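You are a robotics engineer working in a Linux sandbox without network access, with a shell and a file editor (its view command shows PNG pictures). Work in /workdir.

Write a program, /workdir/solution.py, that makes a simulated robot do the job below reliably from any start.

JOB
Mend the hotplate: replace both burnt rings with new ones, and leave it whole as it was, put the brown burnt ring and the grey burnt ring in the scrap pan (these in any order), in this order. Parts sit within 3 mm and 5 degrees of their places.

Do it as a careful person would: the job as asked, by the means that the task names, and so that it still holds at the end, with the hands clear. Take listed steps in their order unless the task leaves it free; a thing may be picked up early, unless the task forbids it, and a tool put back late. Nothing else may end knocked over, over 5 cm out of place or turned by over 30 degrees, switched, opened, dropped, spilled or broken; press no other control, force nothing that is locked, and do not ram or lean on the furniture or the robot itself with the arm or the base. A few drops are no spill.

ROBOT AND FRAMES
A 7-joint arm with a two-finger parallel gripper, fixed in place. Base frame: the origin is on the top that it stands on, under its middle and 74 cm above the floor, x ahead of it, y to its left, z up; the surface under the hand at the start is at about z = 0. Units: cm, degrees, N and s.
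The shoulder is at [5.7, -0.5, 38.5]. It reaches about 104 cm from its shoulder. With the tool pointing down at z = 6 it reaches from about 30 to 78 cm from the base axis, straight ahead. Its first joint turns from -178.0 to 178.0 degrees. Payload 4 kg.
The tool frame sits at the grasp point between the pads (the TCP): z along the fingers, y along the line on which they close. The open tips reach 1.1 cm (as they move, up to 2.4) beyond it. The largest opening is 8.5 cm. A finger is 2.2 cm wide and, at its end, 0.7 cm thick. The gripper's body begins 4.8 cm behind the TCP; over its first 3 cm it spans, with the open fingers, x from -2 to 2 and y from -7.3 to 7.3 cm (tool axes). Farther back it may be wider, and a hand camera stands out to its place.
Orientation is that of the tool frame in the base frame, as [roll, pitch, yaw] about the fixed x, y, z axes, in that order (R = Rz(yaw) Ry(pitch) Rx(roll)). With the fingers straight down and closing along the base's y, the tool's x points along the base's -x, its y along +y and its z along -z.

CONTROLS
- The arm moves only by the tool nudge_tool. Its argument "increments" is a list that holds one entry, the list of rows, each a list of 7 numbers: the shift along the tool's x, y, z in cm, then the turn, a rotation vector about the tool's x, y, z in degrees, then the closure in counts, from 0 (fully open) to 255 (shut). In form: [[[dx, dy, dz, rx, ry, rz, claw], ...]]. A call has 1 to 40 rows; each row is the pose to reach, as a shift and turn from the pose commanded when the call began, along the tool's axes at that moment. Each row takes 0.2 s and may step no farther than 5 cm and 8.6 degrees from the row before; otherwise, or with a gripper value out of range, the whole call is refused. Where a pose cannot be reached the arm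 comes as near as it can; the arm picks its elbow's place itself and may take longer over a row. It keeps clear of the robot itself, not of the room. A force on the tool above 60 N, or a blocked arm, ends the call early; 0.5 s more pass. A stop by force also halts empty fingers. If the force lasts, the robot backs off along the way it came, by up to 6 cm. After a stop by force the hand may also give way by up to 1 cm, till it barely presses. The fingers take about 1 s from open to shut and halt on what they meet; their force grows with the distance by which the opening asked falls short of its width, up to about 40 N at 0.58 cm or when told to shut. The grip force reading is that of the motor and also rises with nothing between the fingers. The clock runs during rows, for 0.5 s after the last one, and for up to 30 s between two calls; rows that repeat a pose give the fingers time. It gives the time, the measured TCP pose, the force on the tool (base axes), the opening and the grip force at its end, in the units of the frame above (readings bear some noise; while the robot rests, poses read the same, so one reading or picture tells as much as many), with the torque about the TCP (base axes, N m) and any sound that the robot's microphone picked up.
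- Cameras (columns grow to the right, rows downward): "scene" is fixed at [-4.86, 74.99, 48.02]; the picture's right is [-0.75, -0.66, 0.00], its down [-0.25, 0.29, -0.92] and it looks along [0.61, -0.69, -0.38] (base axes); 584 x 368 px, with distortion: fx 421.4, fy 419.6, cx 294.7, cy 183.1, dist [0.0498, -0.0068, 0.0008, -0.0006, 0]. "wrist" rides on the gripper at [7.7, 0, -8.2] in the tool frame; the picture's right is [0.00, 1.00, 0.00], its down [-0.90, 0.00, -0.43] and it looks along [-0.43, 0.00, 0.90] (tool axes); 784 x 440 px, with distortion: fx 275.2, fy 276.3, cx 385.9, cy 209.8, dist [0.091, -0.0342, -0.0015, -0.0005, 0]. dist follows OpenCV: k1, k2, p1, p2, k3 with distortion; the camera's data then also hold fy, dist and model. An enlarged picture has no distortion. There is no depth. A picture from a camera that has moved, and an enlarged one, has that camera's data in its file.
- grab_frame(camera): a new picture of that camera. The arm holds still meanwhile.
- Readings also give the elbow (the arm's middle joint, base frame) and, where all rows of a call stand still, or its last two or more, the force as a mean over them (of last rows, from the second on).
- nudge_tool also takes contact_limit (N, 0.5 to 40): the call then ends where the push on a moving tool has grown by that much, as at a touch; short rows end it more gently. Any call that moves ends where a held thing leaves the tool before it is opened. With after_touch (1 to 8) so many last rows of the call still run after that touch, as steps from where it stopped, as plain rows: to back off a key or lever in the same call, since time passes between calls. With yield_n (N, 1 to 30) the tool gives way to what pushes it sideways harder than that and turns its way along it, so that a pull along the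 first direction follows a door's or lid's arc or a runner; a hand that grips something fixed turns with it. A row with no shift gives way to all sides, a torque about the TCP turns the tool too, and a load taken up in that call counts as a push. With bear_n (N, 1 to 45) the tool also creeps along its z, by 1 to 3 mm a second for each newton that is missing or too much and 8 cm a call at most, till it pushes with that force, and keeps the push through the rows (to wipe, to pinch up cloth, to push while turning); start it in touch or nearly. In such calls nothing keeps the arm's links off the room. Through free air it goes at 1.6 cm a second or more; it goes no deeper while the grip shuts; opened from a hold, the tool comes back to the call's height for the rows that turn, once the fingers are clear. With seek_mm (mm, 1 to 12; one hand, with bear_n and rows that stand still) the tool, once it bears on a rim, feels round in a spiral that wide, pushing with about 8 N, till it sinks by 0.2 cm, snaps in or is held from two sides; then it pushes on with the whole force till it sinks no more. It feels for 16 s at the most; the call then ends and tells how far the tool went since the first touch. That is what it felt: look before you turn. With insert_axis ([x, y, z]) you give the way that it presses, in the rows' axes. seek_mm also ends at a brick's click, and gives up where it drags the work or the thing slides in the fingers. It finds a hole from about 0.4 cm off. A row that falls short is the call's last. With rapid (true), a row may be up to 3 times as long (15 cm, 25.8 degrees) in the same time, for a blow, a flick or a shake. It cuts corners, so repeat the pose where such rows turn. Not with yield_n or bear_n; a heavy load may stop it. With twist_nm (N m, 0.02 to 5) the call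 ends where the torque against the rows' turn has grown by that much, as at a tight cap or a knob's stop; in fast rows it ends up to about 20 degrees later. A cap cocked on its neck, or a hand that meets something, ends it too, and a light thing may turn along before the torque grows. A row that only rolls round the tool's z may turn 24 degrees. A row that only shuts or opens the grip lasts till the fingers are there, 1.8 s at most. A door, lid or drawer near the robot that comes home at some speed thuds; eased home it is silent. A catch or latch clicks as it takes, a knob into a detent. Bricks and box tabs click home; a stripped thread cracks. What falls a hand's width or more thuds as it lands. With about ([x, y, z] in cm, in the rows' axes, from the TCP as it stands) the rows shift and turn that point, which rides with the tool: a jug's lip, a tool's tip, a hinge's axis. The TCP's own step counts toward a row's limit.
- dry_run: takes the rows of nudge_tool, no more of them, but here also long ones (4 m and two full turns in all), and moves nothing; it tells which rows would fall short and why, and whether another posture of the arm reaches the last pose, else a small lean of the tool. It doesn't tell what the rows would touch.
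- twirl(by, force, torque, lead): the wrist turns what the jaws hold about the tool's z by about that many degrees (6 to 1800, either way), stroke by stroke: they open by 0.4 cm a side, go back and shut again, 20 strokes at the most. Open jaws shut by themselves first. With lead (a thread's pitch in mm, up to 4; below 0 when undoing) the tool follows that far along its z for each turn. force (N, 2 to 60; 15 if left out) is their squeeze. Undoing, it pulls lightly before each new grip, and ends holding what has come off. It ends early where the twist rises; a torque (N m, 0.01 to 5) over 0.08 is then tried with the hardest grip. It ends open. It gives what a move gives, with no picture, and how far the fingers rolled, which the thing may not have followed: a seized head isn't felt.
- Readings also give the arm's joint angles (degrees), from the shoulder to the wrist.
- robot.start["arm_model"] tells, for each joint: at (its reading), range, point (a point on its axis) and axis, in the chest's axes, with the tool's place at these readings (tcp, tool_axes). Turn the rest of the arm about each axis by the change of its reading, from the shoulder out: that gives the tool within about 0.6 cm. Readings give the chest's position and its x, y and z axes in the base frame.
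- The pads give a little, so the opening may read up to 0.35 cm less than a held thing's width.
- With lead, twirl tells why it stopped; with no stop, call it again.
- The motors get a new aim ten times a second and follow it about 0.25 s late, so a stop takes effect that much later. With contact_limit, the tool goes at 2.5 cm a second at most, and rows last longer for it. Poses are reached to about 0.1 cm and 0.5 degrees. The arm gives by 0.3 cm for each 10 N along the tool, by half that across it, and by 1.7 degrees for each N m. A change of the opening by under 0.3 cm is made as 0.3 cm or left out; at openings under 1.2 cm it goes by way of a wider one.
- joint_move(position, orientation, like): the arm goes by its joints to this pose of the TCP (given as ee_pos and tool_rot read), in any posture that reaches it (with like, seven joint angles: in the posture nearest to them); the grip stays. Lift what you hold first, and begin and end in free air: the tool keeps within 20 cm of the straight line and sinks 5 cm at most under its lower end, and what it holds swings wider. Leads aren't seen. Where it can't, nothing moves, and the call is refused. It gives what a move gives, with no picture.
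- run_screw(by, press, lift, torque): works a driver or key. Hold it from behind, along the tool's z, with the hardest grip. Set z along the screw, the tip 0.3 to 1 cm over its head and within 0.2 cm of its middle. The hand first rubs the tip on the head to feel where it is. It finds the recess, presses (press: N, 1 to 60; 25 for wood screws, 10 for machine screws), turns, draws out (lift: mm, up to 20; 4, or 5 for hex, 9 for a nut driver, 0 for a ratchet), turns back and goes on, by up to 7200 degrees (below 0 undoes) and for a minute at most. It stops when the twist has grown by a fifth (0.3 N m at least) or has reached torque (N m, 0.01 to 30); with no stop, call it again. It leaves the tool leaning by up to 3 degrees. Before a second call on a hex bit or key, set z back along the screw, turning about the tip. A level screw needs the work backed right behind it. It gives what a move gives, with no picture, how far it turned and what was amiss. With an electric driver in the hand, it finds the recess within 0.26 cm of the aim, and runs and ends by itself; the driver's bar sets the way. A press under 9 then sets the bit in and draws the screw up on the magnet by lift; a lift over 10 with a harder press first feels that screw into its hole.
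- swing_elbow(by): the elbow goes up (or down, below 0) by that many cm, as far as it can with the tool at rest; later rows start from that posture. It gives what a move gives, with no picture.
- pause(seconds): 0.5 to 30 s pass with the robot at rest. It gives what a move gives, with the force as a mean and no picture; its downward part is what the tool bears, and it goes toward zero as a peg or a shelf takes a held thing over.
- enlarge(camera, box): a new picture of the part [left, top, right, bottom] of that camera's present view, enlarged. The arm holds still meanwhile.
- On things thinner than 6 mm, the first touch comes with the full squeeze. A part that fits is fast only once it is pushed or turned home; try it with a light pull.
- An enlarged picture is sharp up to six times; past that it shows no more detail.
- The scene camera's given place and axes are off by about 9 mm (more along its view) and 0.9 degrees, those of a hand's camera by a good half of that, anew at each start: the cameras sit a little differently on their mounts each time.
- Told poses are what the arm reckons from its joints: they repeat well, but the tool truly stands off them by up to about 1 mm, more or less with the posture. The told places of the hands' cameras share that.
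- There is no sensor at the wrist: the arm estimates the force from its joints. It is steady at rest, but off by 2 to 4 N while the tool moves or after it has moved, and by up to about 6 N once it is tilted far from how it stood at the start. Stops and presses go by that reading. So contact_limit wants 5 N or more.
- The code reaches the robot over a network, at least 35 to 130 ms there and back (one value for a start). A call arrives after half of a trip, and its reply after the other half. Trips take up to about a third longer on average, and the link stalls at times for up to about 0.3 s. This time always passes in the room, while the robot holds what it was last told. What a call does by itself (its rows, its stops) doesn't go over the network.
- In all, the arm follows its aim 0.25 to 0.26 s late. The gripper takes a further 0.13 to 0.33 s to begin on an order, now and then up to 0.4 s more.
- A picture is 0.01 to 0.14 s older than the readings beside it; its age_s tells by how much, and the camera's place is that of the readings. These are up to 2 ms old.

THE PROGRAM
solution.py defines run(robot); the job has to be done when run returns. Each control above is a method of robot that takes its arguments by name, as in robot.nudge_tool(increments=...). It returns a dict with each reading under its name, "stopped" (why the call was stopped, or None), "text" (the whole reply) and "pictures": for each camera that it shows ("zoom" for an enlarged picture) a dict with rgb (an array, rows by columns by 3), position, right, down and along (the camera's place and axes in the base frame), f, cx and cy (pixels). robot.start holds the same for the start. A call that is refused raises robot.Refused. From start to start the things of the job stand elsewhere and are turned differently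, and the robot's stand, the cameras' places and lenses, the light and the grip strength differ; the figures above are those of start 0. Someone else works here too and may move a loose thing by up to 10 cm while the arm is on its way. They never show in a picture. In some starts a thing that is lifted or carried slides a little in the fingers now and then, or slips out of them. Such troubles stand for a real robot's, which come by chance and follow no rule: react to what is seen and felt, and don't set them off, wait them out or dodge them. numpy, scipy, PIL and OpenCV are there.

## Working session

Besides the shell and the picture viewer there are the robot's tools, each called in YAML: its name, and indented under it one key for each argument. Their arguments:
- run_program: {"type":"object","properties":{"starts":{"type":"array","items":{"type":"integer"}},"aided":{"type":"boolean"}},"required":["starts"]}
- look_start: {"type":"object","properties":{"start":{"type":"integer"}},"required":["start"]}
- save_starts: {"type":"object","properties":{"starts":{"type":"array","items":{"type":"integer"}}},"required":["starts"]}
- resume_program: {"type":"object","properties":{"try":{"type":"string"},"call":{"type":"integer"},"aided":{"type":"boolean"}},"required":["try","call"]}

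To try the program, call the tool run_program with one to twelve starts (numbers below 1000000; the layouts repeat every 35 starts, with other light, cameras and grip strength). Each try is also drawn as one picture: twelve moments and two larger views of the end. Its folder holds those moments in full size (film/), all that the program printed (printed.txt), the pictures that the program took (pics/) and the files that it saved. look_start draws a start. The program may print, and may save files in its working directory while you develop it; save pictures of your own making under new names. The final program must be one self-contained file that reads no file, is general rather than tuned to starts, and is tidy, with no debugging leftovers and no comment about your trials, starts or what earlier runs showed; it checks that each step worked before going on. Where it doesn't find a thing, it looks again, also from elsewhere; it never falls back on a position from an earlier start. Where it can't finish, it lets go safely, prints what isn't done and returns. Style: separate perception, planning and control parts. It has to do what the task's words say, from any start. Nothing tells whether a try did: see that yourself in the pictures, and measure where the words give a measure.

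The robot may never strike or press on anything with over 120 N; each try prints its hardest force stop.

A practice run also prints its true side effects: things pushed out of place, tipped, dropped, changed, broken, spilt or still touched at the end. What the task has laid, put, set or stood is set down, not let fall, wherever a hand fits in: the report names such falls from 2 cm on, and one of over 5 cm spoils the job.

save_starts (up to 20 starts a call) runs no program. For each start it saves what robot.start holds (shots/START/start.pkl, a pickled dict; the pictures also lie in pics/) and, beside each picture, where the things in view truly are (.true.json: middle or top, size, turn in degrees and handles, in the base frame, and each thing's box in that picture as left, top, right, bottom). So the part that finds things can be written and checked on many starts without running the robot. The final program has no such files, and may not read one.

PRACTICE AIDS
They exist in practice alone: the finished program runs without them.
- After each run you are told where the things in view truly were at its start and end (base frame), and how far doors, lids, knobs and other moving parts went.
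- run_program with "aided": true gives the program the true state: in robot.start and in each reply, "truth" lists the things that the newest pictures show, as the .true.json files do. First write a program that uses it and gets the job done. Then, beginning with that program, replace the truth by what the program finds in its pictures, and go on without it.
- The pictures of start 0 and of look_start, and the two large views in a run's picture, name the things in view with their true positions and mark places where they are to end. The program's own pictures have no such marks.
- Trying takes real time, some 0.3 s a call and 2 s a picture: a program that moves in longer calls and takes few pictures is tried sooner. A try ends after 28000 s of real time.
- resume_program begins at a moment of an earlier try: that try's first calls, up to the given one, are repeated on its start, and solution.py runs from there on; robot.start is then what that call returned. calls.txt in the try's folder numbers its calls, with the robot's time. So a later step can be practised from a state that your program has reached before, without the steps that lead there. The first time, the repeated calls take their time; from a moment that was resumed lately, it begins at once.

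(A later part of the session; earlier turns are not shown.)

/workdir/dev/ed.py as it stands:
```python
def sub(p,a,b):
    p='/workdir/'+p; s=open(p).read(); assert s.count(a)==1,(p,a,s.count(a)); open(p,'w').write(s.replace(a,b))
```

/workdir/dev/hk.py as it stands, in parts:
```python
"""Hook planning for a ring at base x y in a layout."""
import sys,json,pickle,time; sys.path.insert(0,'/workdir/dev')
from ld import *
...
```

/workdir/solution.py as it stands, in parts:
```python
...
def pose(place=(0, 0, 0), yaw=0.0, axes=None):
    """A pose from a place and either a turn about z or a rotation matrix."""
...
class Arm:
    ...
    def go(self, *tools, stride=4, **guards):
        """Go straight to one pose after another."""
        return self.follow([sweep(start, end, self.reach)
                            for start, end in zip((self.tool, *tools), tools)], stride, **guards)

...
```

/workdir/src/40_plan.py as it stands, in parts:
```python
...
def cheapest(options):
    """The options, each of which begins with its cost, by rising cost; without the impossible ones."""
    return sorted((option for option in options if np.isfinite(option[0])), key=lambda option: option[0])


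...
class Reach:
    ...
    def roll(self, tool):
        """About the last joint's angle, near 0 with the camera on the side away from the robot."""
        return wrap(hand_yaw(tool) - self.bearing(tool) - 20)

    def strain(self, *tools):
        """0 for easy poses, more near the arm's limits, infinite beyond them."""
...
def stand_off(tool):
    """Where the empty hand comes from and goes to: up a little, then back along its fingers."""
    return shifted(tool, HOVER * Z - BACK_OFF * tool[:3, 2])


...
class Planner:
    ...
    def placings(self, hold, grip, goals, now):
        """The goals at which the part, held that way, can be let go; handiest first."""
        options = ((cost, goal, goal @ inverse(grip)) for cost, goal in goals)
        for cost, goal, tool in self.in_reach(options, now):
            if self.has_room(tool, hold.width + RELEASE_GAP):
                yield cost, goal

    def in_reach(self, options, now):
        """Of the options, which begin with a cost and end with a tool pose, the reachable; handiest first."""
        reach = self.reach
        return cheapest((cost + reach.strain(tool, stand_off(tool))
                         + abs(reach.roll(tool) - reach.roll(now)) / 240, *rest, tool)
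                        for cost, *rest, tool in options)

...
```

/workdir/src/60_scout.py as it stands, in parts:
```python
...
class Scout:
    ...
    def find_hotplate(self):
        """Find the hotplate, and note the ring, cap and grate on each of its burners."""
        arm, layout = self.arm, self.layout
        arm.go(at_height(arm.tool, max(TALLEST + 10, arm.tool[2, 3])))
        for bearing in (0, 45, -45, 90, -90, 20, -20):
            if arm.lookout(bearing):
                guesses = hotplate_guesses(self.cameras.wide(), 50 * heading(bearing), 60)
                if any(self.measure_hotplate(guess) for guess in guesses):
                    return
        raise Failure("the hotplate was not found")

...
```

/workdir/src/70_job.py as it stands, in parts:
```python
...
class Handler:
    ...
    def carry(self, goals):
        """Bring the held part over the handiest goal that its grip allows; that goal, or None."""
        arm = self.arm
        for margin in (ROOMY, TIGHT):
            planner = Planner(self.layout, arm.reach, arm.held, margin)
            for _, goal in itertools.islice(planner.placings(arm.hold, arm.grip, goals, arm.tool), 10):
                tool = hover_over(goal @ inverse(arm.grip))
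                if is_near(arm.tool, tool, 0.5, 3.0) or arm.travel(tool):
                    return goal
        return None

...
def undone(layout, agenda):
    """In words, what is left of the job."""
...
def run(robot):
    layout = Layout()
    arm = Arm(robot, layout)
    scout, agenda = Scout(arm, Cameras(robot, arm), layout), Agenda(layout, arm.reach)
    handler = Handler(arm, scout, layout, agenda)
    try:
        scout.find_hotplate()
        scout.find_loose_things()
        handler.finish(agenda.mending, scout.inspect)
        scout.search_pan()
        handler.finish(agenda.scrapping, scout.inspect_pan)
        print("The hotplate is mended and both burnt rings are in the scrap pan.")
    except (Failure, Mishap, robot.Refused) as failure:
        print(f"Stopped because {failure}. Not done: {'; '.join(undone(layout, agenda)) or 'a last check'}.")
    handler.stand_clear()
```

```bash
cd /workdir; cat src/40_plan.py | sed -n 330,650p
```

```text
    no room for that, a ring is gripped by its wall.  The pads keep off a new ring's notch.
    """
    for hold in kind.holds:
        depth = tip_depth(hold.width)
        if kind is GRATE:
            for yaw, lean, higher in itertools.product(range(45, 360, 90), hold.leans, (0, 0.2, 0.42)):
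                tool = frame @ hand_pose((hold.tip + higher) * Z, yaw, lean)
                yield 5 * higher + 1.5 * abs(lean), hold, shifted(tool, -depth * tool[:3, 2])
            continue
        foot = mapped(frame, 0.8 * Z) - 0.8 * Z
        for turn, lean, higher in itertools.product(range(0, 360, 15), hold.leans, (0, 0.5)):
            yaw, sine = yaw_of(frame) + turn, np.sin(np.radians(lean))
            tool = hand_pose(foot + 0.8 * sine * heading(yaw) + hold.offset * heading(yaw + 90)
                             + (hold.tip + higher + 1.1 * abs(sine)) * Z, yaw, lean)
            cost = abs(lean) / 12 + 6 * higher + 2.5 * abs(hold.offset)
            if kind is NEW_RING:
                cost += 1.5 * np.sin(np.radians(turn)) ** 4 + 3 * (abs(wrap(turn - 90, 180)) == 15)
            if tilt_of(frame) > 4:
                cost += 30 * abs(tool[:3, 1] @ frame[:3, 2])
            yield cost, hold, shifted(tool, -depth * tool[:3, 2])


def hook_poses(frame):
    """Tool poses that have a corner of the shut fingers in a ring's bore, each with a cost."""
    tips = np.array(list(itertools.product((-1.1, 1.1), (-0.9, 0.9), [tip_depth(0.0)])))
    for yaw, side, lean in itertools.product(range(0, 360, 15), range(0, 360, 45), (10, 25, 40, 55)):
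        tool = twist([0, 0, 0, *(lean * heading(yaw + side))]) @ hand_pose(0 * Z, yaw)
        points = mapped(tool, surface_points([Solid.box(tips[0] - 2 * Z, tips[-1])], 0.2))
        sunk = points[points[:, 2] < points[:, 2].min() + HOOK_DEPTH]
        middle = (sunk.min(axis=0) + sunk.max(axis=0)) / 2
        yield lean / 12, shifted(tool, frame[:3, 3] + (RING_HEIGHT - HOOK_DEPTH / 2) * Z - middle)


def way_to_hook(frame, hook):
    """The tool's poses for drawing a ring aside: in over its wall, down into its bore, and back."""
    off, over, _, tool = way_in(frame, hook)
    end, rise = shifted(tool, hook.sidestep), (HOOK_DEPTH + 0.6) * Z
    return off, over, shifted(end, rise), shifted(tool, rise), tool, end


def squared(grip, hold):
    """A part's pose in the tool's frame once the pads have centred and squared it."""
    axis = unit(grip[:3, 2] * [1, 0, 1])
    turn = twist(np.r_[0, 0, 0, np.degrees(np.cross(grip[:3, 2], axis))])
    return pose([grip[0, 3], hold.offset, grip[2, 3]], axes=(turn @ grip)[:3, :3])


def any_turn(places):
    """Goals for a round part whose turn does not matter."""
    return [(cost, frame @ pose(yaw=yaw)) for cost, frame in places for yaw in range(0, 360, 15)]


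class Planner:
    """Chooses how to move one part among all the rest; goals are poses with their costs."""

    def __init__(self, layout, reach, part, margin=ROOMY):
        self.layout, self.reach, self.part, self.kind = layout, reach, part, part.kind
        self.solids, self.margin, self.known = layout.solids(without=part), margin, {}

    def fits(self, tool, opening):
        key = (opening, *np.rint(20 * tool[:3]).astype(int).flat)
            self.known[key] = hand_body(opening, self.margin).clearance(tool, self.solids) >= 0

    def has_room(self, tool, opening, sidestep=0 * X):
        """Whether the hand, open that far, can come to a pose and leave it."""
        beside = shifted(tool, sidestep)
        return all(self.fits(at, opening) for at in (
            tool, hover_over(beside), shifted(beside, HOVER / 2 * Z), stand_off(beside), beside))

    def sidesteps(self, frame, hold, tool):
        """Level shifts along the pads, least first, after which the part is free to be lifted.

        Only a part on the bench can be slid out from under a knob or other overhang.
        """
        if frame[2, 3] > PAN_FLOOR / 2:
            yield 0 * X
            return
        points = shaft(self.kind, frame)
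        near = [solid for solid in self.solids if solid.distance(points[::7]).min() < 7]
        above = [solid for solid in near if solid.bounds[0][2] > self.kind.height]
        for length in (0,) if hold.offset else (0, -1, 1, -2, 2, -3.5, 3.5, -5, 5):
            shift = length * heading(hand_yaw(tool))
            if least_gap(points + shift, above) > 0.5 and (not length or min(
                    least_gap(points + part * shift, near) for part in (0.5, 1)) > 0.1):
                yield shift

    def grasp(self, frame, hold, tool):
        """How to get at the part with the tool in that pose; None where there is no room."""
        narrow = hold.width + RELEASE_GAP
        for sidestep in self.sidesteps(frame, hold, tool) if self.fits(tool, narrow) else ():
            if self.has_room(tool, narrow, sidestep):
                opening = hold.opening if self.has_room(tool, hold.opening, sidestep) else narrow
                return Grasp(hold, inverse(tool) @ frame, opening, sidestep)
        return None

    def placings(self, hold, grip, goals, now):
        """The goals at which the part, held that way, can be let go; handiest first."""
        options = ((cost, goal, goal @ inverse(grip)) for cost, goal in goals)
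        for cost, goal, tool in self.in_reach(options, now):
            if self.has_room(tool, hold.width + RELEASE_GAP):
                yield cost, goal

    def in_reach(self, options, now):
        """Of the options, which begin with a cost and end with a tool pose, the reachable; handiest first."""
        reach = self.reach
        return cheapest((cost + reach.strain(tool, stand_off(tool))
                         + abs(reach.roll(tool) - reach.roll(now)) / 240, *rest, tool)
                        for cost, *rest, tool in options)

    def transfers(self, start, goals, now):
        """Grasps that fit the part at a pose and at one of the goals, with it; handiest first."""
        ready = []
        for cost, hold, tool in self.in_reach(grasp_poses(self.kind, start), now) if goals else ():
            while ready and ready[0][0] <= cost + 0.5:
                yield ready.pop(0)[1:]
            grasp = self.grasp(start, hold, tool)
            if grasp is not None:
                cost += 0.5 * (grasp.opening < hold.opening) + 0.5 * np.linalg.norm(grasp.sidestep)
                placings = self.placings(hold, squared(grasp.grip, hold), goals, tool)
                ready = cheapest(ready + [(cost + more, grasp, goal)
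                                          for more, goal in itertools.islice(placings, 1)])
        yield from (option[1:] for option in ready)

    def hooks(self, now, is_bench):
        """Ways to draw a ring along the bench with the shut fingers, to where it can be gripped."""
        start, shifts = self.part.pose, []
        rim = surface_points(placed(self.kind.solids, shifted(start, 0.2 * Z)), 0.8)
        for length, angle in itertools.product((4, 7, 10, 13, 16), range(0, 360, 15)):
            shift = length * heading(angle)
            end = shifted(start, shift)
            if (mapped(inverse(self.layout.hotplate), end[:3, 3])[0] < BENCH_FRONT and least_gap(
                    np.vstack([rim + t * shift for t in np.linspace(0.2, 1, 9)]), self.solids) > 0.2):
                shifts.append((length / 4 + 4 * (1 - is_bench(end)), shift))
        tools = [tool for _, tool in self.in_reach(hook_poses(start), now) if self.fits(tool, 0.0)]
        for _, shift in cheapest(shifts):
            hooks = (hook for hook in (Grasp(None, inverse(tool) @ start, 0.0, shift) for tool in tools)
                     if self.can_draw(hook))
            hooks, end = list(itertools.islice(hooks, 3)), shifted(start, shift)
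            if hooks and any(cost < 7 and self.has_room(tool, hold.opening)
                             for cost, hold, tool in self.in_reach(grasp_poses(self.kind, end), now)):
                yield from hooks

    def can_draw(self, hook):
        way = way_to_hook(self.part.pose, hook)
        return np.isfinite(self.reach.strain(*way)) and all(
            self.fits(shifted(a, t * (b - a)[:3, 3]), 0.0)
            for t in (0, 0.5, 0.25, 0.75) for a, b in zip(way, way[1:] + way[1:2]))

    def stopovers(self, places, onward, now):
        """For one place after another, the poses there from which the part can go on to a goal."""
        for cost, place in places:
            goals = any_turn([(cost, place)])
            if self.kind is not BURNT_RING:
                back = self.transfers(onward[0][1], goals, now)
                yield [(0.1 * k, goal) for k, (_, goal) in enumerate(itertools.islice(back, 12))]
            elif any(self.transfers(place, onward, now)):
                yield goals

    def is_free(self, frame):
        """Whether a place is another than the part's own, and clear of the other parts."""
        return apart(frame, self.part.pose) > 1 and not any(
            meets(self.kind, frame, other) for other in self.layout.others(self.part))

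    def tray_places(self, burner):
        """Where a cap can rest: in the corners of its tray, best the outer ones."""
        outward, middle = np.sign(BURNER_OFFSETS[burner]), self.layout.seat(burner, GRATE)
        places = [(1.5 * (side != outward) + 0.3 * (front < 0) + 0.3 * (x < y),
                   middle @ pose([front * x, side * y, 0]))
                  for front in (-1, 1) for side in (-1, 1) for x, y in ((5.0, 3.8), (3.8, 5.0))]
        return [(cost, frame) for cost, frame in places if self.is_free(frame)]

    def bench_places(self, bound_for, is_bench):
        """Free places on the bench round the hotplate, well apart, best near the part's next one."""
        layout, reach, options = self.layout, self.reach, []
        taken = [other.pose for other in layout.others(self.part) if layout.burner_at(other.pose) is None]
        for x, y in itertools.product(np.arange(-8, BENCH_FRONT, 2.5), np.arange(-40, 41, 2.5)):
            frame = layout.hotplate @ pose([x, y, 0])
            middle = mapped(frame, 2 * Z)
            room = min(solid.distance(middle) for solid in self.solids) - self.kind.radius
            strain = reach.strain(stand_off(hand_pose(middle, reach.bearing(frame), 10)))
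            if (room > 2.2 and np.isfinite(strain) and not layout.in_pan(frame)
                    and apart(at_height(frame, 0), self.part.pose) > 2
                    and all(apart(frame, other) > 9.5 for other in taken)):
                way = apart(frame, self.part.pose) / 60 + apart(frame, bound_for) / 20
                cramp = max(6 - room, 0) / 2 + max(-x, 0) / 6
                options.append((way + cramp + strain + 4 * (1 - is_bench(frame)), frame))
        places = []
        for cost, frame in cheapest(options):
            if all(apart(frame, other) > 3 for _, other in places):
                places.append((cost, frame))
        return places[:16]

    def pan_places(self):
        """Places in the pan that are clear of what lies there; the far end is filled first."""
        layout, robot, places = self.layout, pose(self.reach.shoulder), []
        others = [other.pose for other in layout.others(self.part) if layout.in_pan(other.pose)]
        for x, y in itertools.product(np.arange(-4.5, 4.6, 0.75), (0, -1.7, 1.7)):
            frame = layout.pan @ pose([x, y, PAN_FLOOR])
            if others:
                gap = min(apart(frame, other) for other in others) - 2 * RING_RADIUS
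                if gap > 0.4:
                    places.append((abs(gap - 1.2) + abs(y), frame))
            elif abs(x) > 2:
                nearer = apart(frame, robot) < apart(layout.pan, robot)
                places.append((abs(abs(x) - 3) + abs(y) + 3 * nearer, frame))
        return places


# ----------------------------------------------------------------------------
# Planning: which move is due
# ----------------------------------------------------------------------------

# A part and its goals; failing these, it rests on the bench on its way to the onward ones.
Move = namedtuple("Move", "part goals onward")


class Agenda:
    """Tells from the layout alone what is to be moved next, so that any mishap is made good."""

    def __init__(self, layout, reach):
        self.layout, self.reach = layout, reach

    def open_burner(self):
        """The first burner that still lacks its new ring or its cap, or None."""
        return next((burner for burner in BURNERS
                     if not all(self.layout.seated(burner, kind) for kind in (NEW_RING, CAP))), None)

    def final_goals(self, part):
        layout = self.layout
        if part.kind is BURNT_RING:
            return any_turn(Planner(layout, self.reach, part).pan_places())
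        if part.burner is not None:
            return [(0.0, layout.seat(part.burner, part.kind))]
        return [(0.0, layout.seat(burner, NEW_RING)) for burner in BURNERS
                if layout.seated(burner, NEW_RING) in (None, part)][:1]

    def stack_goals(self, grate):
        """Where a grate can rest: crosswise on its neighbour."""
        below = at_height(self.layout.seat(1 - grate.burner, GRATE), STACKED_Z)
        return [(0.0, below @ pose(yaw=yaw)) for yaw in (-45, 45)]

    def onto_goal(self, part):
        goals = self.final_goals(part)
        return Move(part, goals, [] if part.kind is GRATE else goals)

    def aside(self, part):
        """A cap goes into a corner of its open tray, any other small part to the bench."""
        burner, goals = self.layout.burner_at(part.pose), []
        if part.kind is CAP and burner == part.burner == self.open_burner() and not self.uncover(burner):
            goals = any_turn(Planner(self.layout, self.reach, part).tray_places(burner))
        return Move(part, goals, self.final_goals(part))

    def loose_grates(self):
        """The grates that are not in their places, the upper one first."""
        return sorted((grate for grate in self.layout.of(GRATE) if not self.layout.is_seated(grate)),
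                      key=lambda grate: -grate.middle[2])

    def uncover(self, burner):
        """The next move towards having a burner's grate on the other one; None once it is there."""
        if not self.layout.seated(1 - burner, GRATE):
            return self.onto_goal(self.loose_grates()[0])
        grate = self.layout.of(GRATE)[burner]
        goals = self.stack_goals(grate)
        if any(is_near(grate.pose, goal, 1.5, 10) for _, goal in goals):
            return None
        return Move(grate, goals, [])

    def obstacle_move(self, move):
        """The move that has to come before another, or None."""
        layout, part = self.layout, move.part
        goal = [frame for _, frame in move.goals[:1] if layout.burner_at(frame) is not None]
        for frame in [part.pose] + goal if part.kind is not GRATE else []:
            burner = layout.burner_at(frame)
            if burner is not None and frame[2, 3] < TRAY_Z + 4 and self.uncover(burner):
                return self.uncover(burner)
        for other in sorted(layout.others(part), key=lambda other: -other.middle[2]):
            frames = goal + [part.pose] * bool(other.middle[2] > part.middle[2] + 0.3)
            if other.kind is not GRATE and any(meets(part.kind, frame, other) for frame in frames):
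                return self.aside(other)
        return None

    def cleared(self, move):
        for _ in range(4):
            earlier = self.obstacle_move(move)
            if earlier is None:
                break
            move = earlier
        return move

    def mending(self):
        """The moves, of which one is due to mend the hotplate; none once it is whole."""
        layout, burner = self.layout, self.open_burner()
        for part in sorted(layout.of(BURNT_RING, NEW_RING, CAP), key=lambda part: -part.middle[2]):
            at, seated = layout.burner_at(part.pose), layout.is_seated(part)
            if at is not None and (part.kind is BURNT_RING if at == burner else not seated):
                return [self.cleared(self.aside(part))]
        if burner is None:
            parts = self.loose_grates()[:1]
        elif layout.seated(burner, NEW_RING):
            parts = [layout.of(CAP)[burner]]
        else:
            parts = sorted((ring for ring in layout.of(NEW_RING) if not layout.is_seated(ring)),
                           key=lambda ring: apart(ring.pose, layout.seat(burner, NEW_RING)))
        return [self.cleared(self.onto_goal(part)) for part in parts]

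    def unscrapped(self):
        """The burnt rings that have not been set down in the pan, the nearer one first."""
        layout = self.layout
        return sorted((ring for ring in layout.of(BURNT_RING)
                       if ring.fallen or not layout.in_pan(ring.pose)),
                      key=lambda ring: apart(ring.pose, layout.pan))

    def scrapping(self):
        """The moves, of which one is due to finish the whole job; none once it is done."""
        return self.mending() or [self.cleared(self.onto_goal(ring)) for ring in self.unscrapped()]
```

```bash
cd /workdir; cat src/00_head.py src/50_control.py; cat dev/ed.py
```

```text
"""Mend a two-burner hotplate, then put its burnt rings in the scrap pan.

Each burner is a stack of ring, cap and grate.  Burner by burner, the grate is
rested crosswise on its neighbour, the cap in a corner of the tray and the burnt
ring on the bench; a new ring goes on with its notch round the igniter, and cap
and grate go back.  When the hotplate is whole, the burnt rings go into the pan.

Parts: geometry, shapes, perception, planning, control, the job.
Units: cm, degrees, N.  Poses are 4 x 4 matrices in the robot's base frame.
"""
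import functools
import itertools
from collections import namedtuple

import cv2
import numpy as np
from scipy.optimize import least_squares
from scipy.spatial.transform import Rotation

# ----------------------------------------------------------------------------
# Geometry
# ----------------------------------------------------------------------------

X, Y, Z = np.eye(3)


def pose(place=(0, 0, 0), yaw=0.0, axes=None):
    """A pose from a place and either a turn about z or a rotation matrix."""
    result = np.eye(4)
    c, s = np.cos(np.radians(yaw)), np.sin(np.radians(yaw))
    result[:3, :3] = [[c, -s, 0], [s, c, 0], [0, 0, 1]] if axes is None else axes
    result[:3, 3] = place
    return result


def twist(step):
    """A pose from a shift and a rotation vector, six numbers in all."""
    turn = cv2.Rodrigues(np.radians(np.asarray(step[3:], float)))[0]
    return pose(step[:3], axes=turn)


def untwist(frame):
    return np.r_[frame[:3, 3], Rotation.from_matrix(frame[:3, :3]).as_rotvec(degrees=True)]


def inverse(frame):
    return pose(-frame[:3, :3].T @ frame[:3, 3], axes=frame[:3, :3].T)


def mapped(frame, points):
    return np.asarray(points, float) @ frame[:3, :3].T + frame[:3, 3]


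def shifted(frame, by):
    return pose(frame[:3, 3] + by, axes=frame[:3, :3])


def at_height(frame, z):
    return pose([frame[0, 3], frame[1, 3], z], axes=frame[:3, :3])


def yaw_of(frame):
    return np.degrees(np.arctan2(frame[1, 0], frame[0, 0]))


def tilt_of(frame):
    return np.degrees(np.arccos(np.clip(frame[2, 2], -1, 1)))


def wrap(angle, period=360.0):
    return (angle + period / 2) % period - period / 2


def apart(a, b):
    """The level distance between two poses."""
    return float(np.linalg.norm(a[:2, 3] - b[:2, 3]))


def unit(vectors):
    return vectors / (np.linalg.norm(vectors, axis=-1, keepdims=True) + 1e-12)


def heading(angles):
    a = np.radians(angles)
    return np.stack([np.cos(a), np.sin(a), np.zeros_like(a)], axis=-1)


def hand_pose(place, yaw, lean=0.0):
    """The tool pointing down, its camera side towards yaw, its fingers leaning that way."""
    return pose(place, yaw) @ twist([0, 0, 0, 0, -lean, 0]) @ np.diag([1.0, -1, -1, 1])


def hand_yaw(tool):
    """The direction of the hand's camera side, whatever its lean."""
    return np.degrees(np.arctan2(tool[0, 1], -tool[1, 1]))


def is_near(a, b, shift, turn):
    miss = untwist(inverse(a) @ b)
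    return np.linalg.norm(miss[:3]) < shift and np.linalg.norm(miss[3:]) < turn


class Solid:
    """A box, or an upright cylinder (a tube, given a bore), in its own frame."""

    def __init__(self, frame, half, is_round=False, bore=0.0):
        self.frame, self.half = frame, np.asarray(half, float)
        self.is_round, self.bore = is_round, bore

    @classmethod
    def box(cls, low, high):
        low, high = np.minimum(low, high), np.maximum(low, high)
        return cls(pose((low + high) / 2), (high - low) / 2)

    @classmethod
    def cylinder(cls, radius, low, high, at=(0, 0), bore=0.0):
        return cls(pose([*at, (low + high) / 2]), [radius, radius, (high - low) / 2], True, bore)

    def bounds(self):
        """The lowest and the highest corner of an upright box round it."""
        extent = np.abs(self.frame[:3, :3]) @ self.half
        return self.frame[:3, 3] - extent, self.frame[:3, 3] + extent

    def moved(self, frame):
        return Solid(frame @ self.frame, self.half, self.is_round, self.bore)

    def local(self, points):
        return (points - self.frame[:3, 3]) @ self.frame[:3, :3]

    def core(self):
        """Points that lie well inside."""
        rim = list((self.half[0] - 0.5) * heading(np.arange(15, 360, 30))) * self.is_round
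        return mapped(self.frame, rim + [0 * X] * (not self.bore))

    def distance(self, points):
        """Signed distance of the points from the surface."""
        p = self.local(points)
        if self.is_round:
            radius = np.hypot(p[..., 0], p[..., 1])
            side = radius - self.half[0]
            if self.bore:
                side = np.maximum(side, self.bore - radius)
            over = np.stack([side, np.abs(p[..., 2]) - self.half[2]], axis=-1)
        else:
            over = np.abs(p) - self.half
        return np.linalg.norm(np.maximum(over, 0), axis=-1) + np.minimum(over.max(axis=-1), 0)

    def hides(self, points, eye):
        """Whether the solid lies between each point and the eye."""
        p = self.local(points)
        ray = self.local(eye) - p
        ray[np.abs(ray) < 1e-9] = 1e-9
        a, b = (-self.half - p) / ray, (self.half - p) / ray
        enter = np.maximum(np.minimum(a, b).max(axis=1), 0)
        leave = np.minimum(np.maximum(a, b).min(axis=1), 1)
        hit = leave > enter
        if self.is_round:
            def radius(t):
                return np.linalg.norm(p[:, :2] + t[:, None] * ray[:, :2], axis=1)
            nearest = -(p[:, :2] * ray[:, :2]).sum(1) / (ray[:, :2] ** 2).sum(1)
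            hit &= radius(np.minimum(np.maximum(nearest, enter), leave)) < self.half[0]
            hit &= np.maximum(radius(enter), radius(leave)) > self.bore
        return hit


def placed(solids, frame):
    return [solid.moved(frame) for solid in solids]


# ----------------------------------------------------------------------------
# Control: the arm and the cameras
# ----------------------------------------------------------------------------

MOST_ROWS, MOST_TURN = 40, 140
TOUCH_FORCE, BUMP_FORCE = 9.0, 16.0


class Mishap(Exception):
    """Something went otherwise than planned; the step can be tried again."""


class Failure(Exception):
    """A step cannot be done."""


def paced(leg, stride):
    """Rows for a leg: at most stride of its small steps apart, and closer at both ends."""
    ramp = [min(stride, 1 + 2 * k) for k in range(stride // 2 + 1)]
    count = 1
    while True:
        steps = [ramp[min(k, count - 1 - k, len(ramp) - 1)] for k in range(count)]
        if sum(steps) >= len(leg):
            return [leg[int(np.ceil(len(leg) * done / sum(steps))) - 1] for done in np.cumsum(steps)]
        count += 1


class Arm:
    """Moves the tool along planned paths, works the fingers and keeps track of a held part."""

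    def __init__(self, robot, layout):
        self.robot, self.layout, self.reading = robot, layout, robot.start
        self.reach = Reach(robot.start)
        self.opening, self.held, self.hold, self.grip = FULL_OPENING, None, None, None

    @property
    def tool(self):
        turn = Rotation.from_euler("xyz", self.reading["tool_rot"], degrees=True)
        return pose(self.reading["ee_pos"], axes=turn.as_matrix())

    @property
    def width(self):
        return self.reading["width"]

    @property
    def is_twisted(self):
        """Whether the arm has worked its way into a posture in which its joints soon run out."""
        first, _, third = self.reading["joint angles"][:3]
        return abs(first - self.reach.bearing(self.tool)) > 90 or abs(third) > 110

    def note(self, reply):
        """Take in a reply's readings; raises a mishap if the held part has gone."""
        self.reading, part = reply, self.held
        if part is not None:
            part.pose = self.tool @ self.grip
            if self.width < self.hold.width - 0.8 or "left the tool" in (reply["stopped"] or ""):
                self.held, part.astray, part.fallen = None, True, True
                raise Mishap(f"the {part.kind.name} slipped out of the fingers")

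    def rows(self, path):
        """The poses as steps from where the tool is, with turns that run on past a half turn."""
        claw = int(round(255 * (1 - self.opening / FULL_OPENING)))
        back, rows, turn = inverse(self.tool), [], np.zeros(3)
        for tool in path:
            step = untwist(back @ tool)
            turn = min((step[3:], step[3:] - 360 * unit(step[3:])),
                       key=lambda option: np.linalg.norm(option - turn))
            rows.append([round(float(value), 3) for value in (*step[:3], *turn)] + [claw])
        return rows

    def send(self, rows, **guards):
        """Run the rows; False if the call was stopped."""
        self.note(self.robot.nudge_tool(increments=[rows], **guards))
        return not self.reading["stopped"]

    def can_follow(self, legs):
        """Whether the arm reaches every pose of a path without meeting itself."""
        stride = max(sum(len(leg) for leg in legs) // (MOST_ROWS - len(legs)) + 1, 8)
        path = [tool for leg in legs for tool in leg[::-stride][::-1]]
        try:
            return "would fall short" not in self.robot.dry_run(increments=[self.rows(path)])["text"]
        except self.robot.Refused:
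            return False

    def follow(self, legs, stride=6, **guards):
        """Follow a path; False if the arm was stopped or fell short."""
        path = [tool for leg in legs for tool in paced(leg, stride)]
        while path:
            rows = list(itertools.takewhile(lambda row: np.linalg.norm(row[3:6]) < MOST_TURN,
                                            self.rows(path[:MOST_ROWS])))
            if not self.send(rows, **guards) or not is_near(self.tool, path[len(rows) - 1], 1.5, 3.0):
                return False
            path = path[len(rows):]
        return True

    def go(self, *tools, stride=4, **guards):
        """Go straight to one pose after another."""
        return self.follow([sweep(start, end, self.reach)
                            for start, end in zip((self.tool, *tools), tools)], stride, **guards)

    def ways(self, start, end, opening, part=None, grip=None):
        """Paths between two poses for the hand, empty or with a part in it."""
        body, lanes = hand_body(opening), []
        if part is not None:
            body = body.holding(part.kind, grip)
            lanes = [] if part.kind is GRATE else self.layout.lanes(start, end)
        return routes(start, end, body, self.layout.solids(without=part), self.reach, lanes)

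    def travel(self, tool):
        """Go to a pose round what is in the way; False if there is no path to it."""
        opening = self.opening if self.held is None else self.hold.width
        for legs in self.ways(self.tool, tool, opening, self.held, self.grip):
            if self.can_follow(legs):
                if not self.follow(legs):
                    raise Mishap("the arm was stopped on its way")
                return True
        return False

    def rise(self, by):
        """Go up, and where the arm does not reach that, also back along the fingers."""
        for back in (0, by / 2, by):
            tool = shifted(self.tool, by * Z - back * self.tool[:3, 2])
            if self.can_follow([sweep(self.tool, tool, self.reach)]):
                return self.go(tool)
        return False

    def lookout(self, bearing):
        """Go high over the bench by the joints, into a posture with the elbow up; False if it can't."""
        tool = hand_pose(40 * heading(bearing) + (TALLEST + 10) * Z, bearing, 20)
        if self.tool[2, 3] < tool[2, 3] - 3 and not self.travel(tool):
            return False
        like = [self.reach.bearing(tool), 45, -20, 90, 0, 45, self.reach.roll(tool) + 10]
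        angles = Rotation.from_matrix(tool[:3, :3]).as_euler("xyz", degrees=True)
        try:
            self.note(self.robot.joint_move(position=tool[:3, 3].tolist(), orientation=angles.tolist(),
                                            like=[float(angle) for angle in like]))
        except self.robot.Refused:
            return False
        return not self.reading["stopped"]

    def set_fingers(self, opening):
        if opening != self.opening:
            self.opening = opening
            self.send(self.rows([self.tool]))

    def take(self, part, hold):
        """Shut the fingers; whether they have the part as meant."""
        self.set_fingers(0.0)
        if abs(self.width - hold.width) > 0.4:
            return False
        self.held, self.hold = part, hold
        self.grip = squared(inverse(self.tool) @ part.pose, hold)
        return True

    def let_go(self):
        self.held = None
        self.set_fingers(self.hold.width + RELEASE_GAP)


class Cameras:
    """Takes pictures, and knows how the hand's camera truly sits on its mount."""

    def __init__(self, robot, arm):
        self.robot, self.arm, self.mount = robot, arm, np.eye(4)
        self.lens = View(robot.start["pictures"]["wrist"])
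        self.in_tool = inverse(arm.tool) @ self.lens.told

    def from_hand(self, picture):
        fingers = finger_solids(self.arm.width)
        return View(picture, self.mount, placed(fingers, self.arm.tool) + stand_solids())

    def wide(self):
        return self.from_hand(self.robot.grab_frame(camera="wrist")["pictures"]["wrist"])

    def close(self, places, radius):
        """An enlarged picture of what lies within a radius of the places."""
        points = np.concatenate([place + radius * heading(np.arange(0, 360, 30)) for place in places])
        pixels = self.lens.project(points, self.arm.tool @ self.in_tool @ self.mount)
        pixels = pixels[pixels[:, 0] > -1e3]
        if len(pixels):
            low, high = (np.clip(corner, 0, self.lens.size).astype(int)
                         for corner in (pixels.min(axis=0), pixels.max(axis=0)))
            if (high - low).min() > 20:
                reply = self.robot.enlarge(camera="wrist", box=[*low.tolist(), *high.tolist()])
                return self.from_hand(reply["pictures"]["zoom"])
        return self.wide()


def sub(p,a,b):
    p='/workdir/'+p; s=open(p).read(); assert s.count(a)==1,(p,a,s.count(a)); open(p,'w').write(s.replace(a,b))
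```

```bash
cd /workdir; cat > /tmp/e.py <<'EOF'
import sys; sys.path.insert(0,'/workdir/dev')
from ed import sub
sub('src/60_scout.py',"        arm, layout = self.arm, self.layout\n        arm.go(at_height","        arm = self.arm\n        arm.go(at_height")
old='''    def in_reach(self, options, now):
        """Of the options, which begin with a cost and end with a tool pose, the reachable; handiest first."""
        reach = self.reach
        return cheapest((cost + reach.strain(tool, stand_off(tool))
                         + abs(reach.roll(tool) - reach.roll(now)) / 240, *rest, tool)
                        for cost, *rest, tool in options)

'''
sub('src/40_plan.py',old,'')
new=old.replace("Of the options, which begin with a cost and end with a tool pose, the reachable; handiest first.","The reachable options, handiest first; each begins with a cost and ends with a tool pose.")
sub('src/40_plan.py',"    def placings(self",new+"    def placings(self")
sub('src/70_job.py','''        print(f"Stopped because {failure}. Not done: {'; '.join(undone(layout, agenda)) or 'a last check'}.")
''','''        left = "; ".join(undone(layout, agenda)) or "the last check"
        print(f"Stopped because {failure}. Not done: {left}.")
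''')
EOF
python3 /tmp/e.py; ./build.sh final; awk 'length>108' solution.py; cat src/10_shapes.py | sed -n 1,230p
```

```text
2154 solution.py
# ----------------------------------------------------------------------------
# Shapes of the parts, the hotplate and the hand
# ----------------------------------------------------------------------------
# The hotplate's frame lies on the bench midway between the burners, with x to
# its front and y along it.  A part's frame lies in the middle of its underside;
# a ring's x points to its notch.

BURNER_OFFSETS = (-10.0, 10.0)
BODY_LOW, BODY_HIGH, INLET = (-11.0, -20.0, 0.0), (11.0, 20.0, 8.5), 2.0
TRAY_Z, LIP_Z, TRAY_HALF = 8.5, 9.12, 8.2
SEAT_RADIUS, SEAT_Z, BOSS_RADIUS, BOSS_Z = 3.1, 9.9, 1.6, 10.6
IGNITER_X, IGNITER_RADIUS, IGNITER_Z = 2.65, 0.27, 11.1
RING_RADIUS, RING_BORE, RING_HEIGHT = 2.71, 1.70, 1.6
NOTCH_X, NOTCH_HALF = 2.16, 0.54
CAP_RADIUS, CAP_SPIGOT, CAP_HEIGHT = 2.9, 0.6, 1.5
CAP_SEAT_Z = SEAT_Z + RING_HEIGHT - CAP_SPIGOT
GRATE_HALF, GRATE_HEIGHT, FRAME_TOP, BAR_WIDTH, BAR_HEIGHT = 8.0, 5.5, 5.1, 0.72, 0.8
SPOKE_START, SPOKE_WIDTH, SPOKE_HEIGHT, LEG_WIDTH = 1.25, 0.7, 1.2, 0.8
STACKED_Z = TRAY_Z + 0.9
PAN_HALF, PAN_HEIGHT, PAN_FLOOR, PAN_WALL = (8.0, 5.5), 3.0, 0.4, 0.3
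TALLEST, LEAFLET_FOOT, BENCH_FRONT = 36.0, -14.5, 18.5
CAMERA_PLACE, CAMERA_AIM = (7.7, 0.0, -8.2), (-0.35, 0.0, 0.94)

DARK, ANY, BRIGHT = 1, 0, -1

# An edge in a cross-section: its corners (outwards, upwards), of which a camera sees the one that
# stands out farthest; how the inside looks against the outside; and how exact a mark it is.
Edge = namedtuple("Edge", "corners shade trust", defaults=(1.0,))


def wall_edges(low, high, shade, chamfer):
    """The outline of an upright wall with chamfers, and the rim of the face on top of it."""
    outline = Edge([(-chamfer, high), (0, high - chamfer), (0, low + chamfer), (-chamfer, low)], shade)
    if shade == DARK:
        return [outline, Edge([(-chamfer, high)], BRIGHT, 0.6)]
    return [outline, Edge([(-chamfer / 2, high - chamfer / 2)], ANY, 0.4)]


class Shape:
    """Edges to look for, swept along rows of numbered spots, and the solids of the body."""

    def __init__(self):
        self.sweeps, self.solids, self.spots = [], [], 0

    def sweep(self, places, outside, edges):
        spots = self.spots + np.arange(len(places))
        self.spots += len(places)
        for edge in edges:
            corners = np.asarray(edge.corners, float)
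            points = places[:, None] + outside[:, None] * corners[:, :1] + Z * corners[:, 1:]
            self.sweeps.append((points, np.cross(Z, outside), outside, spots, edge))

    def line(self, middle, length, outside, edges, spacing=0.5):
        count = max(int(length / spacing + 0.37), 2)
        steps = length * ((np.arange(count) + 0.5) / count - 0.5)
        self.sweep(middle + np.outer(steps, np.cross(Z, outside)), np.tile(outside, (count, 1)), edges)

    def circle(self, radius, sign, edges, gap=0.0, step=5.0):
        angles = np.arange(-180 + step / 2, 180, step)
        radial = heading(angles[np.abs(angles) >= gap])
        self.sweep(radial * radius, sign * radial, edges)

    def bar(self, middle, length, across, width, low, high):
        for out in (across, -across):
            self.line(middle + width / 2 * out, length - 0.6, out, wall_edges(low, high, DARK, 0.08))
        half = width / 2 * across + length / 2 * np.cross(Z, across)
        self.solids.append(Solid.box(middle - half + low * Z, middle + half + high * Z))

    def add(self, other, frame):
        turn = frame[:3, :3].T
        self.sweeps += [(mapped(frame, points), along @ turn, outside @ turn, spots + self.spots, edge)
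                        for points, along, outside, spots, edge in other.sweeps]
        self.solids += placed(other.solids, frame)
        self.spots += other.spots

    def outline(self, eye):
        """Points, directions, outward directions, spots, shades and trust of the edges as seen."""
        rows = []
        for points, along, outside, spots, edge in self.sweeps:
            outward = unit(np.cross(along, points.mean(axis=1) - eye))
            outward *= np.where((outward * outside).sum(axis=1) < 0, -1, 1)[:, None]
            pick = (points * outward[:, None]).sum(axis=2).argmax(axis=1)
            rows.append((points[np.arange(len(pick)), pick], along, outward, spots,
                         np.full(len(pick), edge.shade), np.full(len(pick), edge.trust)))
        return [np.concatenate(column) for column in zip(*rows)]


def fourfold(quarter):
    shape = Shape()
    for yaw in range(0, 360, 90):
        shape.add(quarter, pose(yaw=yaw))
    return shape


def grate_shape():
    quarter, middle = Shape(), GRATE_HALF - BAR_WIDTH / 2
    quarter.bar(middle * X, 2 * GRATE_HALF, X, BAR_WIDTH, FRAME_TOP - BAR_HEIGHT, FRAME_TOP)
    quarter.bar((SPOKE_START + middle) / 2 * X, middle - SPOKE_START, Y, SPOKE_WIDTH,
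                GRATE_HEIGHT - SPOKE_HEIGHT, GRATE_HEIGHT)
    quarter.solids.append(Solid(pose([middle, middle, (FRAME_TOP - BAR_HEIGHT) / 2]),
                                [LEG_WIDTH / 2, LEG_WIDTH / 2, (FRAME_TOP - BAR_HEIGHT) / 2]))
    return fourfold(quarter)


def cap_shape():
    shape = Shape()
    shape.circle(CAP_RADIUS, 1, wall_edges(CAP_SPIGOT, CAP_HEIGHT, DARK, 0.05))
    shape.solids.append(Solid.cylinder(CAP_RADIUS, CAP_SPIGOT, CAP_HEIGHT))
    return shape


def ring_shape(notched=True):
    shape, wall = Shape(), wall_edges(0, RING_HEIGHT, ANY, 0.1)
    shape.circle(RING_RADIUS, 1, wall, gap=15 * notched)
    shape.circle(RING_BORE, -1, wall, step=3.6)
    if notched:
        rim = [Edge([(0, RING_HEIGHT)], ANY)]
        shape.line(NOTCH_X * X, 0.8, X, rim, spacing=0.1)
        for out in (Y, -Y):
            shape.line((NOTCH_X + 0.23) * X - NOTCH_HALF * out, 0.3, out, rim, spacing=0.04)
    return shape


def hotplate_shape():
    """The whole hotplate: its bright body, the lips of its trays and the grates in them."""
    shape, lip = Shape(), Shape()
    lip.line(TRAY_HALF * X, 2 * TRAY_HALF - 1, X, [Edge([(0, LIP_Z)], DARK)])
    for y in BURNER_OFFSETS:
        shape.add(fourfold(lip), pose([0, y, 0]))
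        shape.add(grate_shape(), pose([0, y, TRAY_Z]))
        shape.solids.append(Solid.cylinder(CAP_RADIUS, TRAY_Z, CAP_SEAT_Z + CAP_HEIGHT, (0, y)))
    for out in (X, Y, -X, -Y):
        shape.line(BODY_HIGH * out, 2 * abs(np.cross(Z, out) @ BODY_HIGH) - 2, out,
                   [Edge([(-0.15, TRAY_Z)], BRIGHT, 0.2)], spacing=0.25)
    return shape


def pan_shape():
    """The pan's outline and walls."""
    shape = Shape()
    for along, across, length, width in ((X, Y, *PAN_HALF), (Y, X, *PAN_HALF[::-1])):
        for out in (across, -across):
            shape.line(width * out, 2 * length - 2.4, out, [Edge([(0, 0.2), (0, PAN_HEIGHT)], ANY)])
            shape.line((width - PAN_WALL) * out, 2 * length - 2.4, -out,
                       [Edge([(0, PAN_HEIGHT)], ANY), Edge([(0, PAN_FLOOR)], DARK, 0.3)])
            shape.solids.append(Solid.box(width * out - length * along, (width - PAN_WALL) * out
                                          + length * along + PAN_HEIGHT * Z))
    return shape


def hotplate_solids():
    """Body, knobs, lips and burners."""
    solids = [Solid.box(BODY_LOW - INLET * X, BODY_HIGH)]
    for y in BURNER_OFFSETS:
        lip = [Solid.box([TRAY_HALF, -TRAY_HALF - 0.5, TRAY_Z], [TRAY_HALF + 0.5, TRAY_HALF, LIP_Z])]
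        for yaw in range(0, 360, 90):
            solids += placed(lip, pose([0, y, 0], yaw))
        solids += [Solid.box([BODY_HIGH[0], y - 1.8, 2.7], [BODY_HIGH[0] + 1.1, y + 1.8, 6.3]),
                   Solid.box([BODY_HIGH[0], y - 0.7, 2.7], [BODY_HIGH[0] + 2.8, y + 0.7, 6.3]),
                   Solid.cylinder(SEAT_RADIUS, TRAY_Z, SEAT_Z, (0, y)),
                   Solid.cylinder(BOSS_RADIUS, SEAT_Z, BOSS_Z, (0, y)),
                   Solid.cylinder(IGNITER_RADIUS, SEAT_Z, IGNITER_Z, (IGNITER_X, y))]
    return solids


def backdrop_solids(foot):
    """Guards for the leaflet that leans behind the hotplate, with its foot at that x, and the board."""
    return [Solid(twist([foot - 8, 0, 12.5, 0, -25, 0]), [2.0, 45.0, 15.0]),
            Solid.box([-60, -70, 0], [-44, 70, TALLEST])]


def stand_solids():
    """The robot's foot, plate, post and column."""
    return [Solid.cylinder(10.5, 0, 6.5), Solid.box([-10, -16, 6], [12.3, 20, 10.3]),
            Solid.cylinder(3.2, 10, 130, (-5.5, 14.5)), Solid.cylinder(5.5, 10, 45, (6, 0))]


def tip_depth(opening):
    """How far the finger tips reach beyond the grasp point; they swing on 5.7 cm links."""
    return np.sqrt(5.715 ** 2 - (opening / 2 - 0.6) ** 2) - 3.3


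def finger_solids(opening):
    """Pads, finger backs and the links that carry them, in the tool's frame."""
    def link(start, end, half_width):
        start, end = np.array([0, *start]), np.array([0, *end])
        along = unit(end - start)
        return Solid(pose((start + end) / 2, axes=np.array([X, np.cross(along, X), along]).T),
                     [half_width, 0.6, np.linalg.norm(end - start) / 2 + 0.5])

    tip, pad = tip_depth(opening), opening / 2
    knuckle = (5.6 + 0.6 * min(opening / 5, 1), -6.4 - 0.27 * opening)
    finger = [Solid.box([-1.1, pad, tip - 1.0], [1.1, pad + 0.9, tip]),
              Solid.box([-1.1, pad, tip - 3.8], [1.1, pad + 1.5, tip - 1.0]),
              Solid.box([-1.4, pad, tip - 5.6], [1.4, pad + 2.6, tip - 3.8]),
              link((1.3, -7.75), (pad + 0.75, tip - 4.45), 2.0),
              link(knuckle, (pad + 2.55, tip - 5.1), 1.4), link((3.0, -8.35), knuckle, 1.4)]
    return finger + placed(finger, pose(yaw=180))


def hand_solids(opening):
    """Fingers, palm, wrist and camera in the tool's frame."""
    return finger_solids(opening) + [
        Solid.box([-2.0, -3.8, -9.0], [2.0, 3.8, -6.2]),
        Solid.cylinder(4.0, -24.0, -7.0), Solid.cylinder(5.5, -36.0, -24.0),
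        Solid.box([-5.5, -2.0, -11.5], [-3.0, 2.0, -6.0]),
        Solid.box([3.0, -1.7, -11.5], [10.4, 1.7, -6.4]),
        Solid.box([3.0, -4.7, -15.5], [7.8, 4.7, -11.5])]


# A way to hold a part: how far beside its middle, the opening of the fingers on it and on the way
# to it, the height of the finger tips over its underside, and the leans that the hand may have.
Hold = namedtuple("Hold", "offset width opening tip leans")
Kind = namedtuple("Kind", "name shape solids radius height holds")

ANY_LEAN = (0, 10, 20, 30, 38, 45, 52, 58, -10, -20, -30, -36)
RING_HOLDS = [Hold(0, 5.2, 7.0, 0.3, ANY_LEAN)] + [Hold(side, 1.4, 2.6, 0.3, (0, 10, -10, 20, -20))
                                                   for side in (-2, 2)]
RING_SOLIDS = [Solid.cylinder(RING_RADIUS, 0, RING_HEIGHT, bore=RING_BORE)]
NEW_RING = Kind("new ring", ring_shape(), RING_SOLIDS, RING_RADIUS, RING_HEIGHT, RING_HOLDS)
BURNT_RING = NEW_RING._replace(name="burnt ring", shape=ring_shape(False))
CAP = Kind("cap", cap_shape(), cap_shape().solids, CAP_RADIUS, CAP_HEIGHT,
           [Hold(0, 5.8, 7.4, 0.3, ANY_LEAN)])
GRATE = Kind("grate", grate_shape(), grate_shape().solids, 11.3, GRATE_HEIGHT,
             [Hold(0, 3.17, 5.5, 4.35, (0, 6, -6))])
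PAN, HOTPLATE = pan_shape(), hotplate_shape()
```

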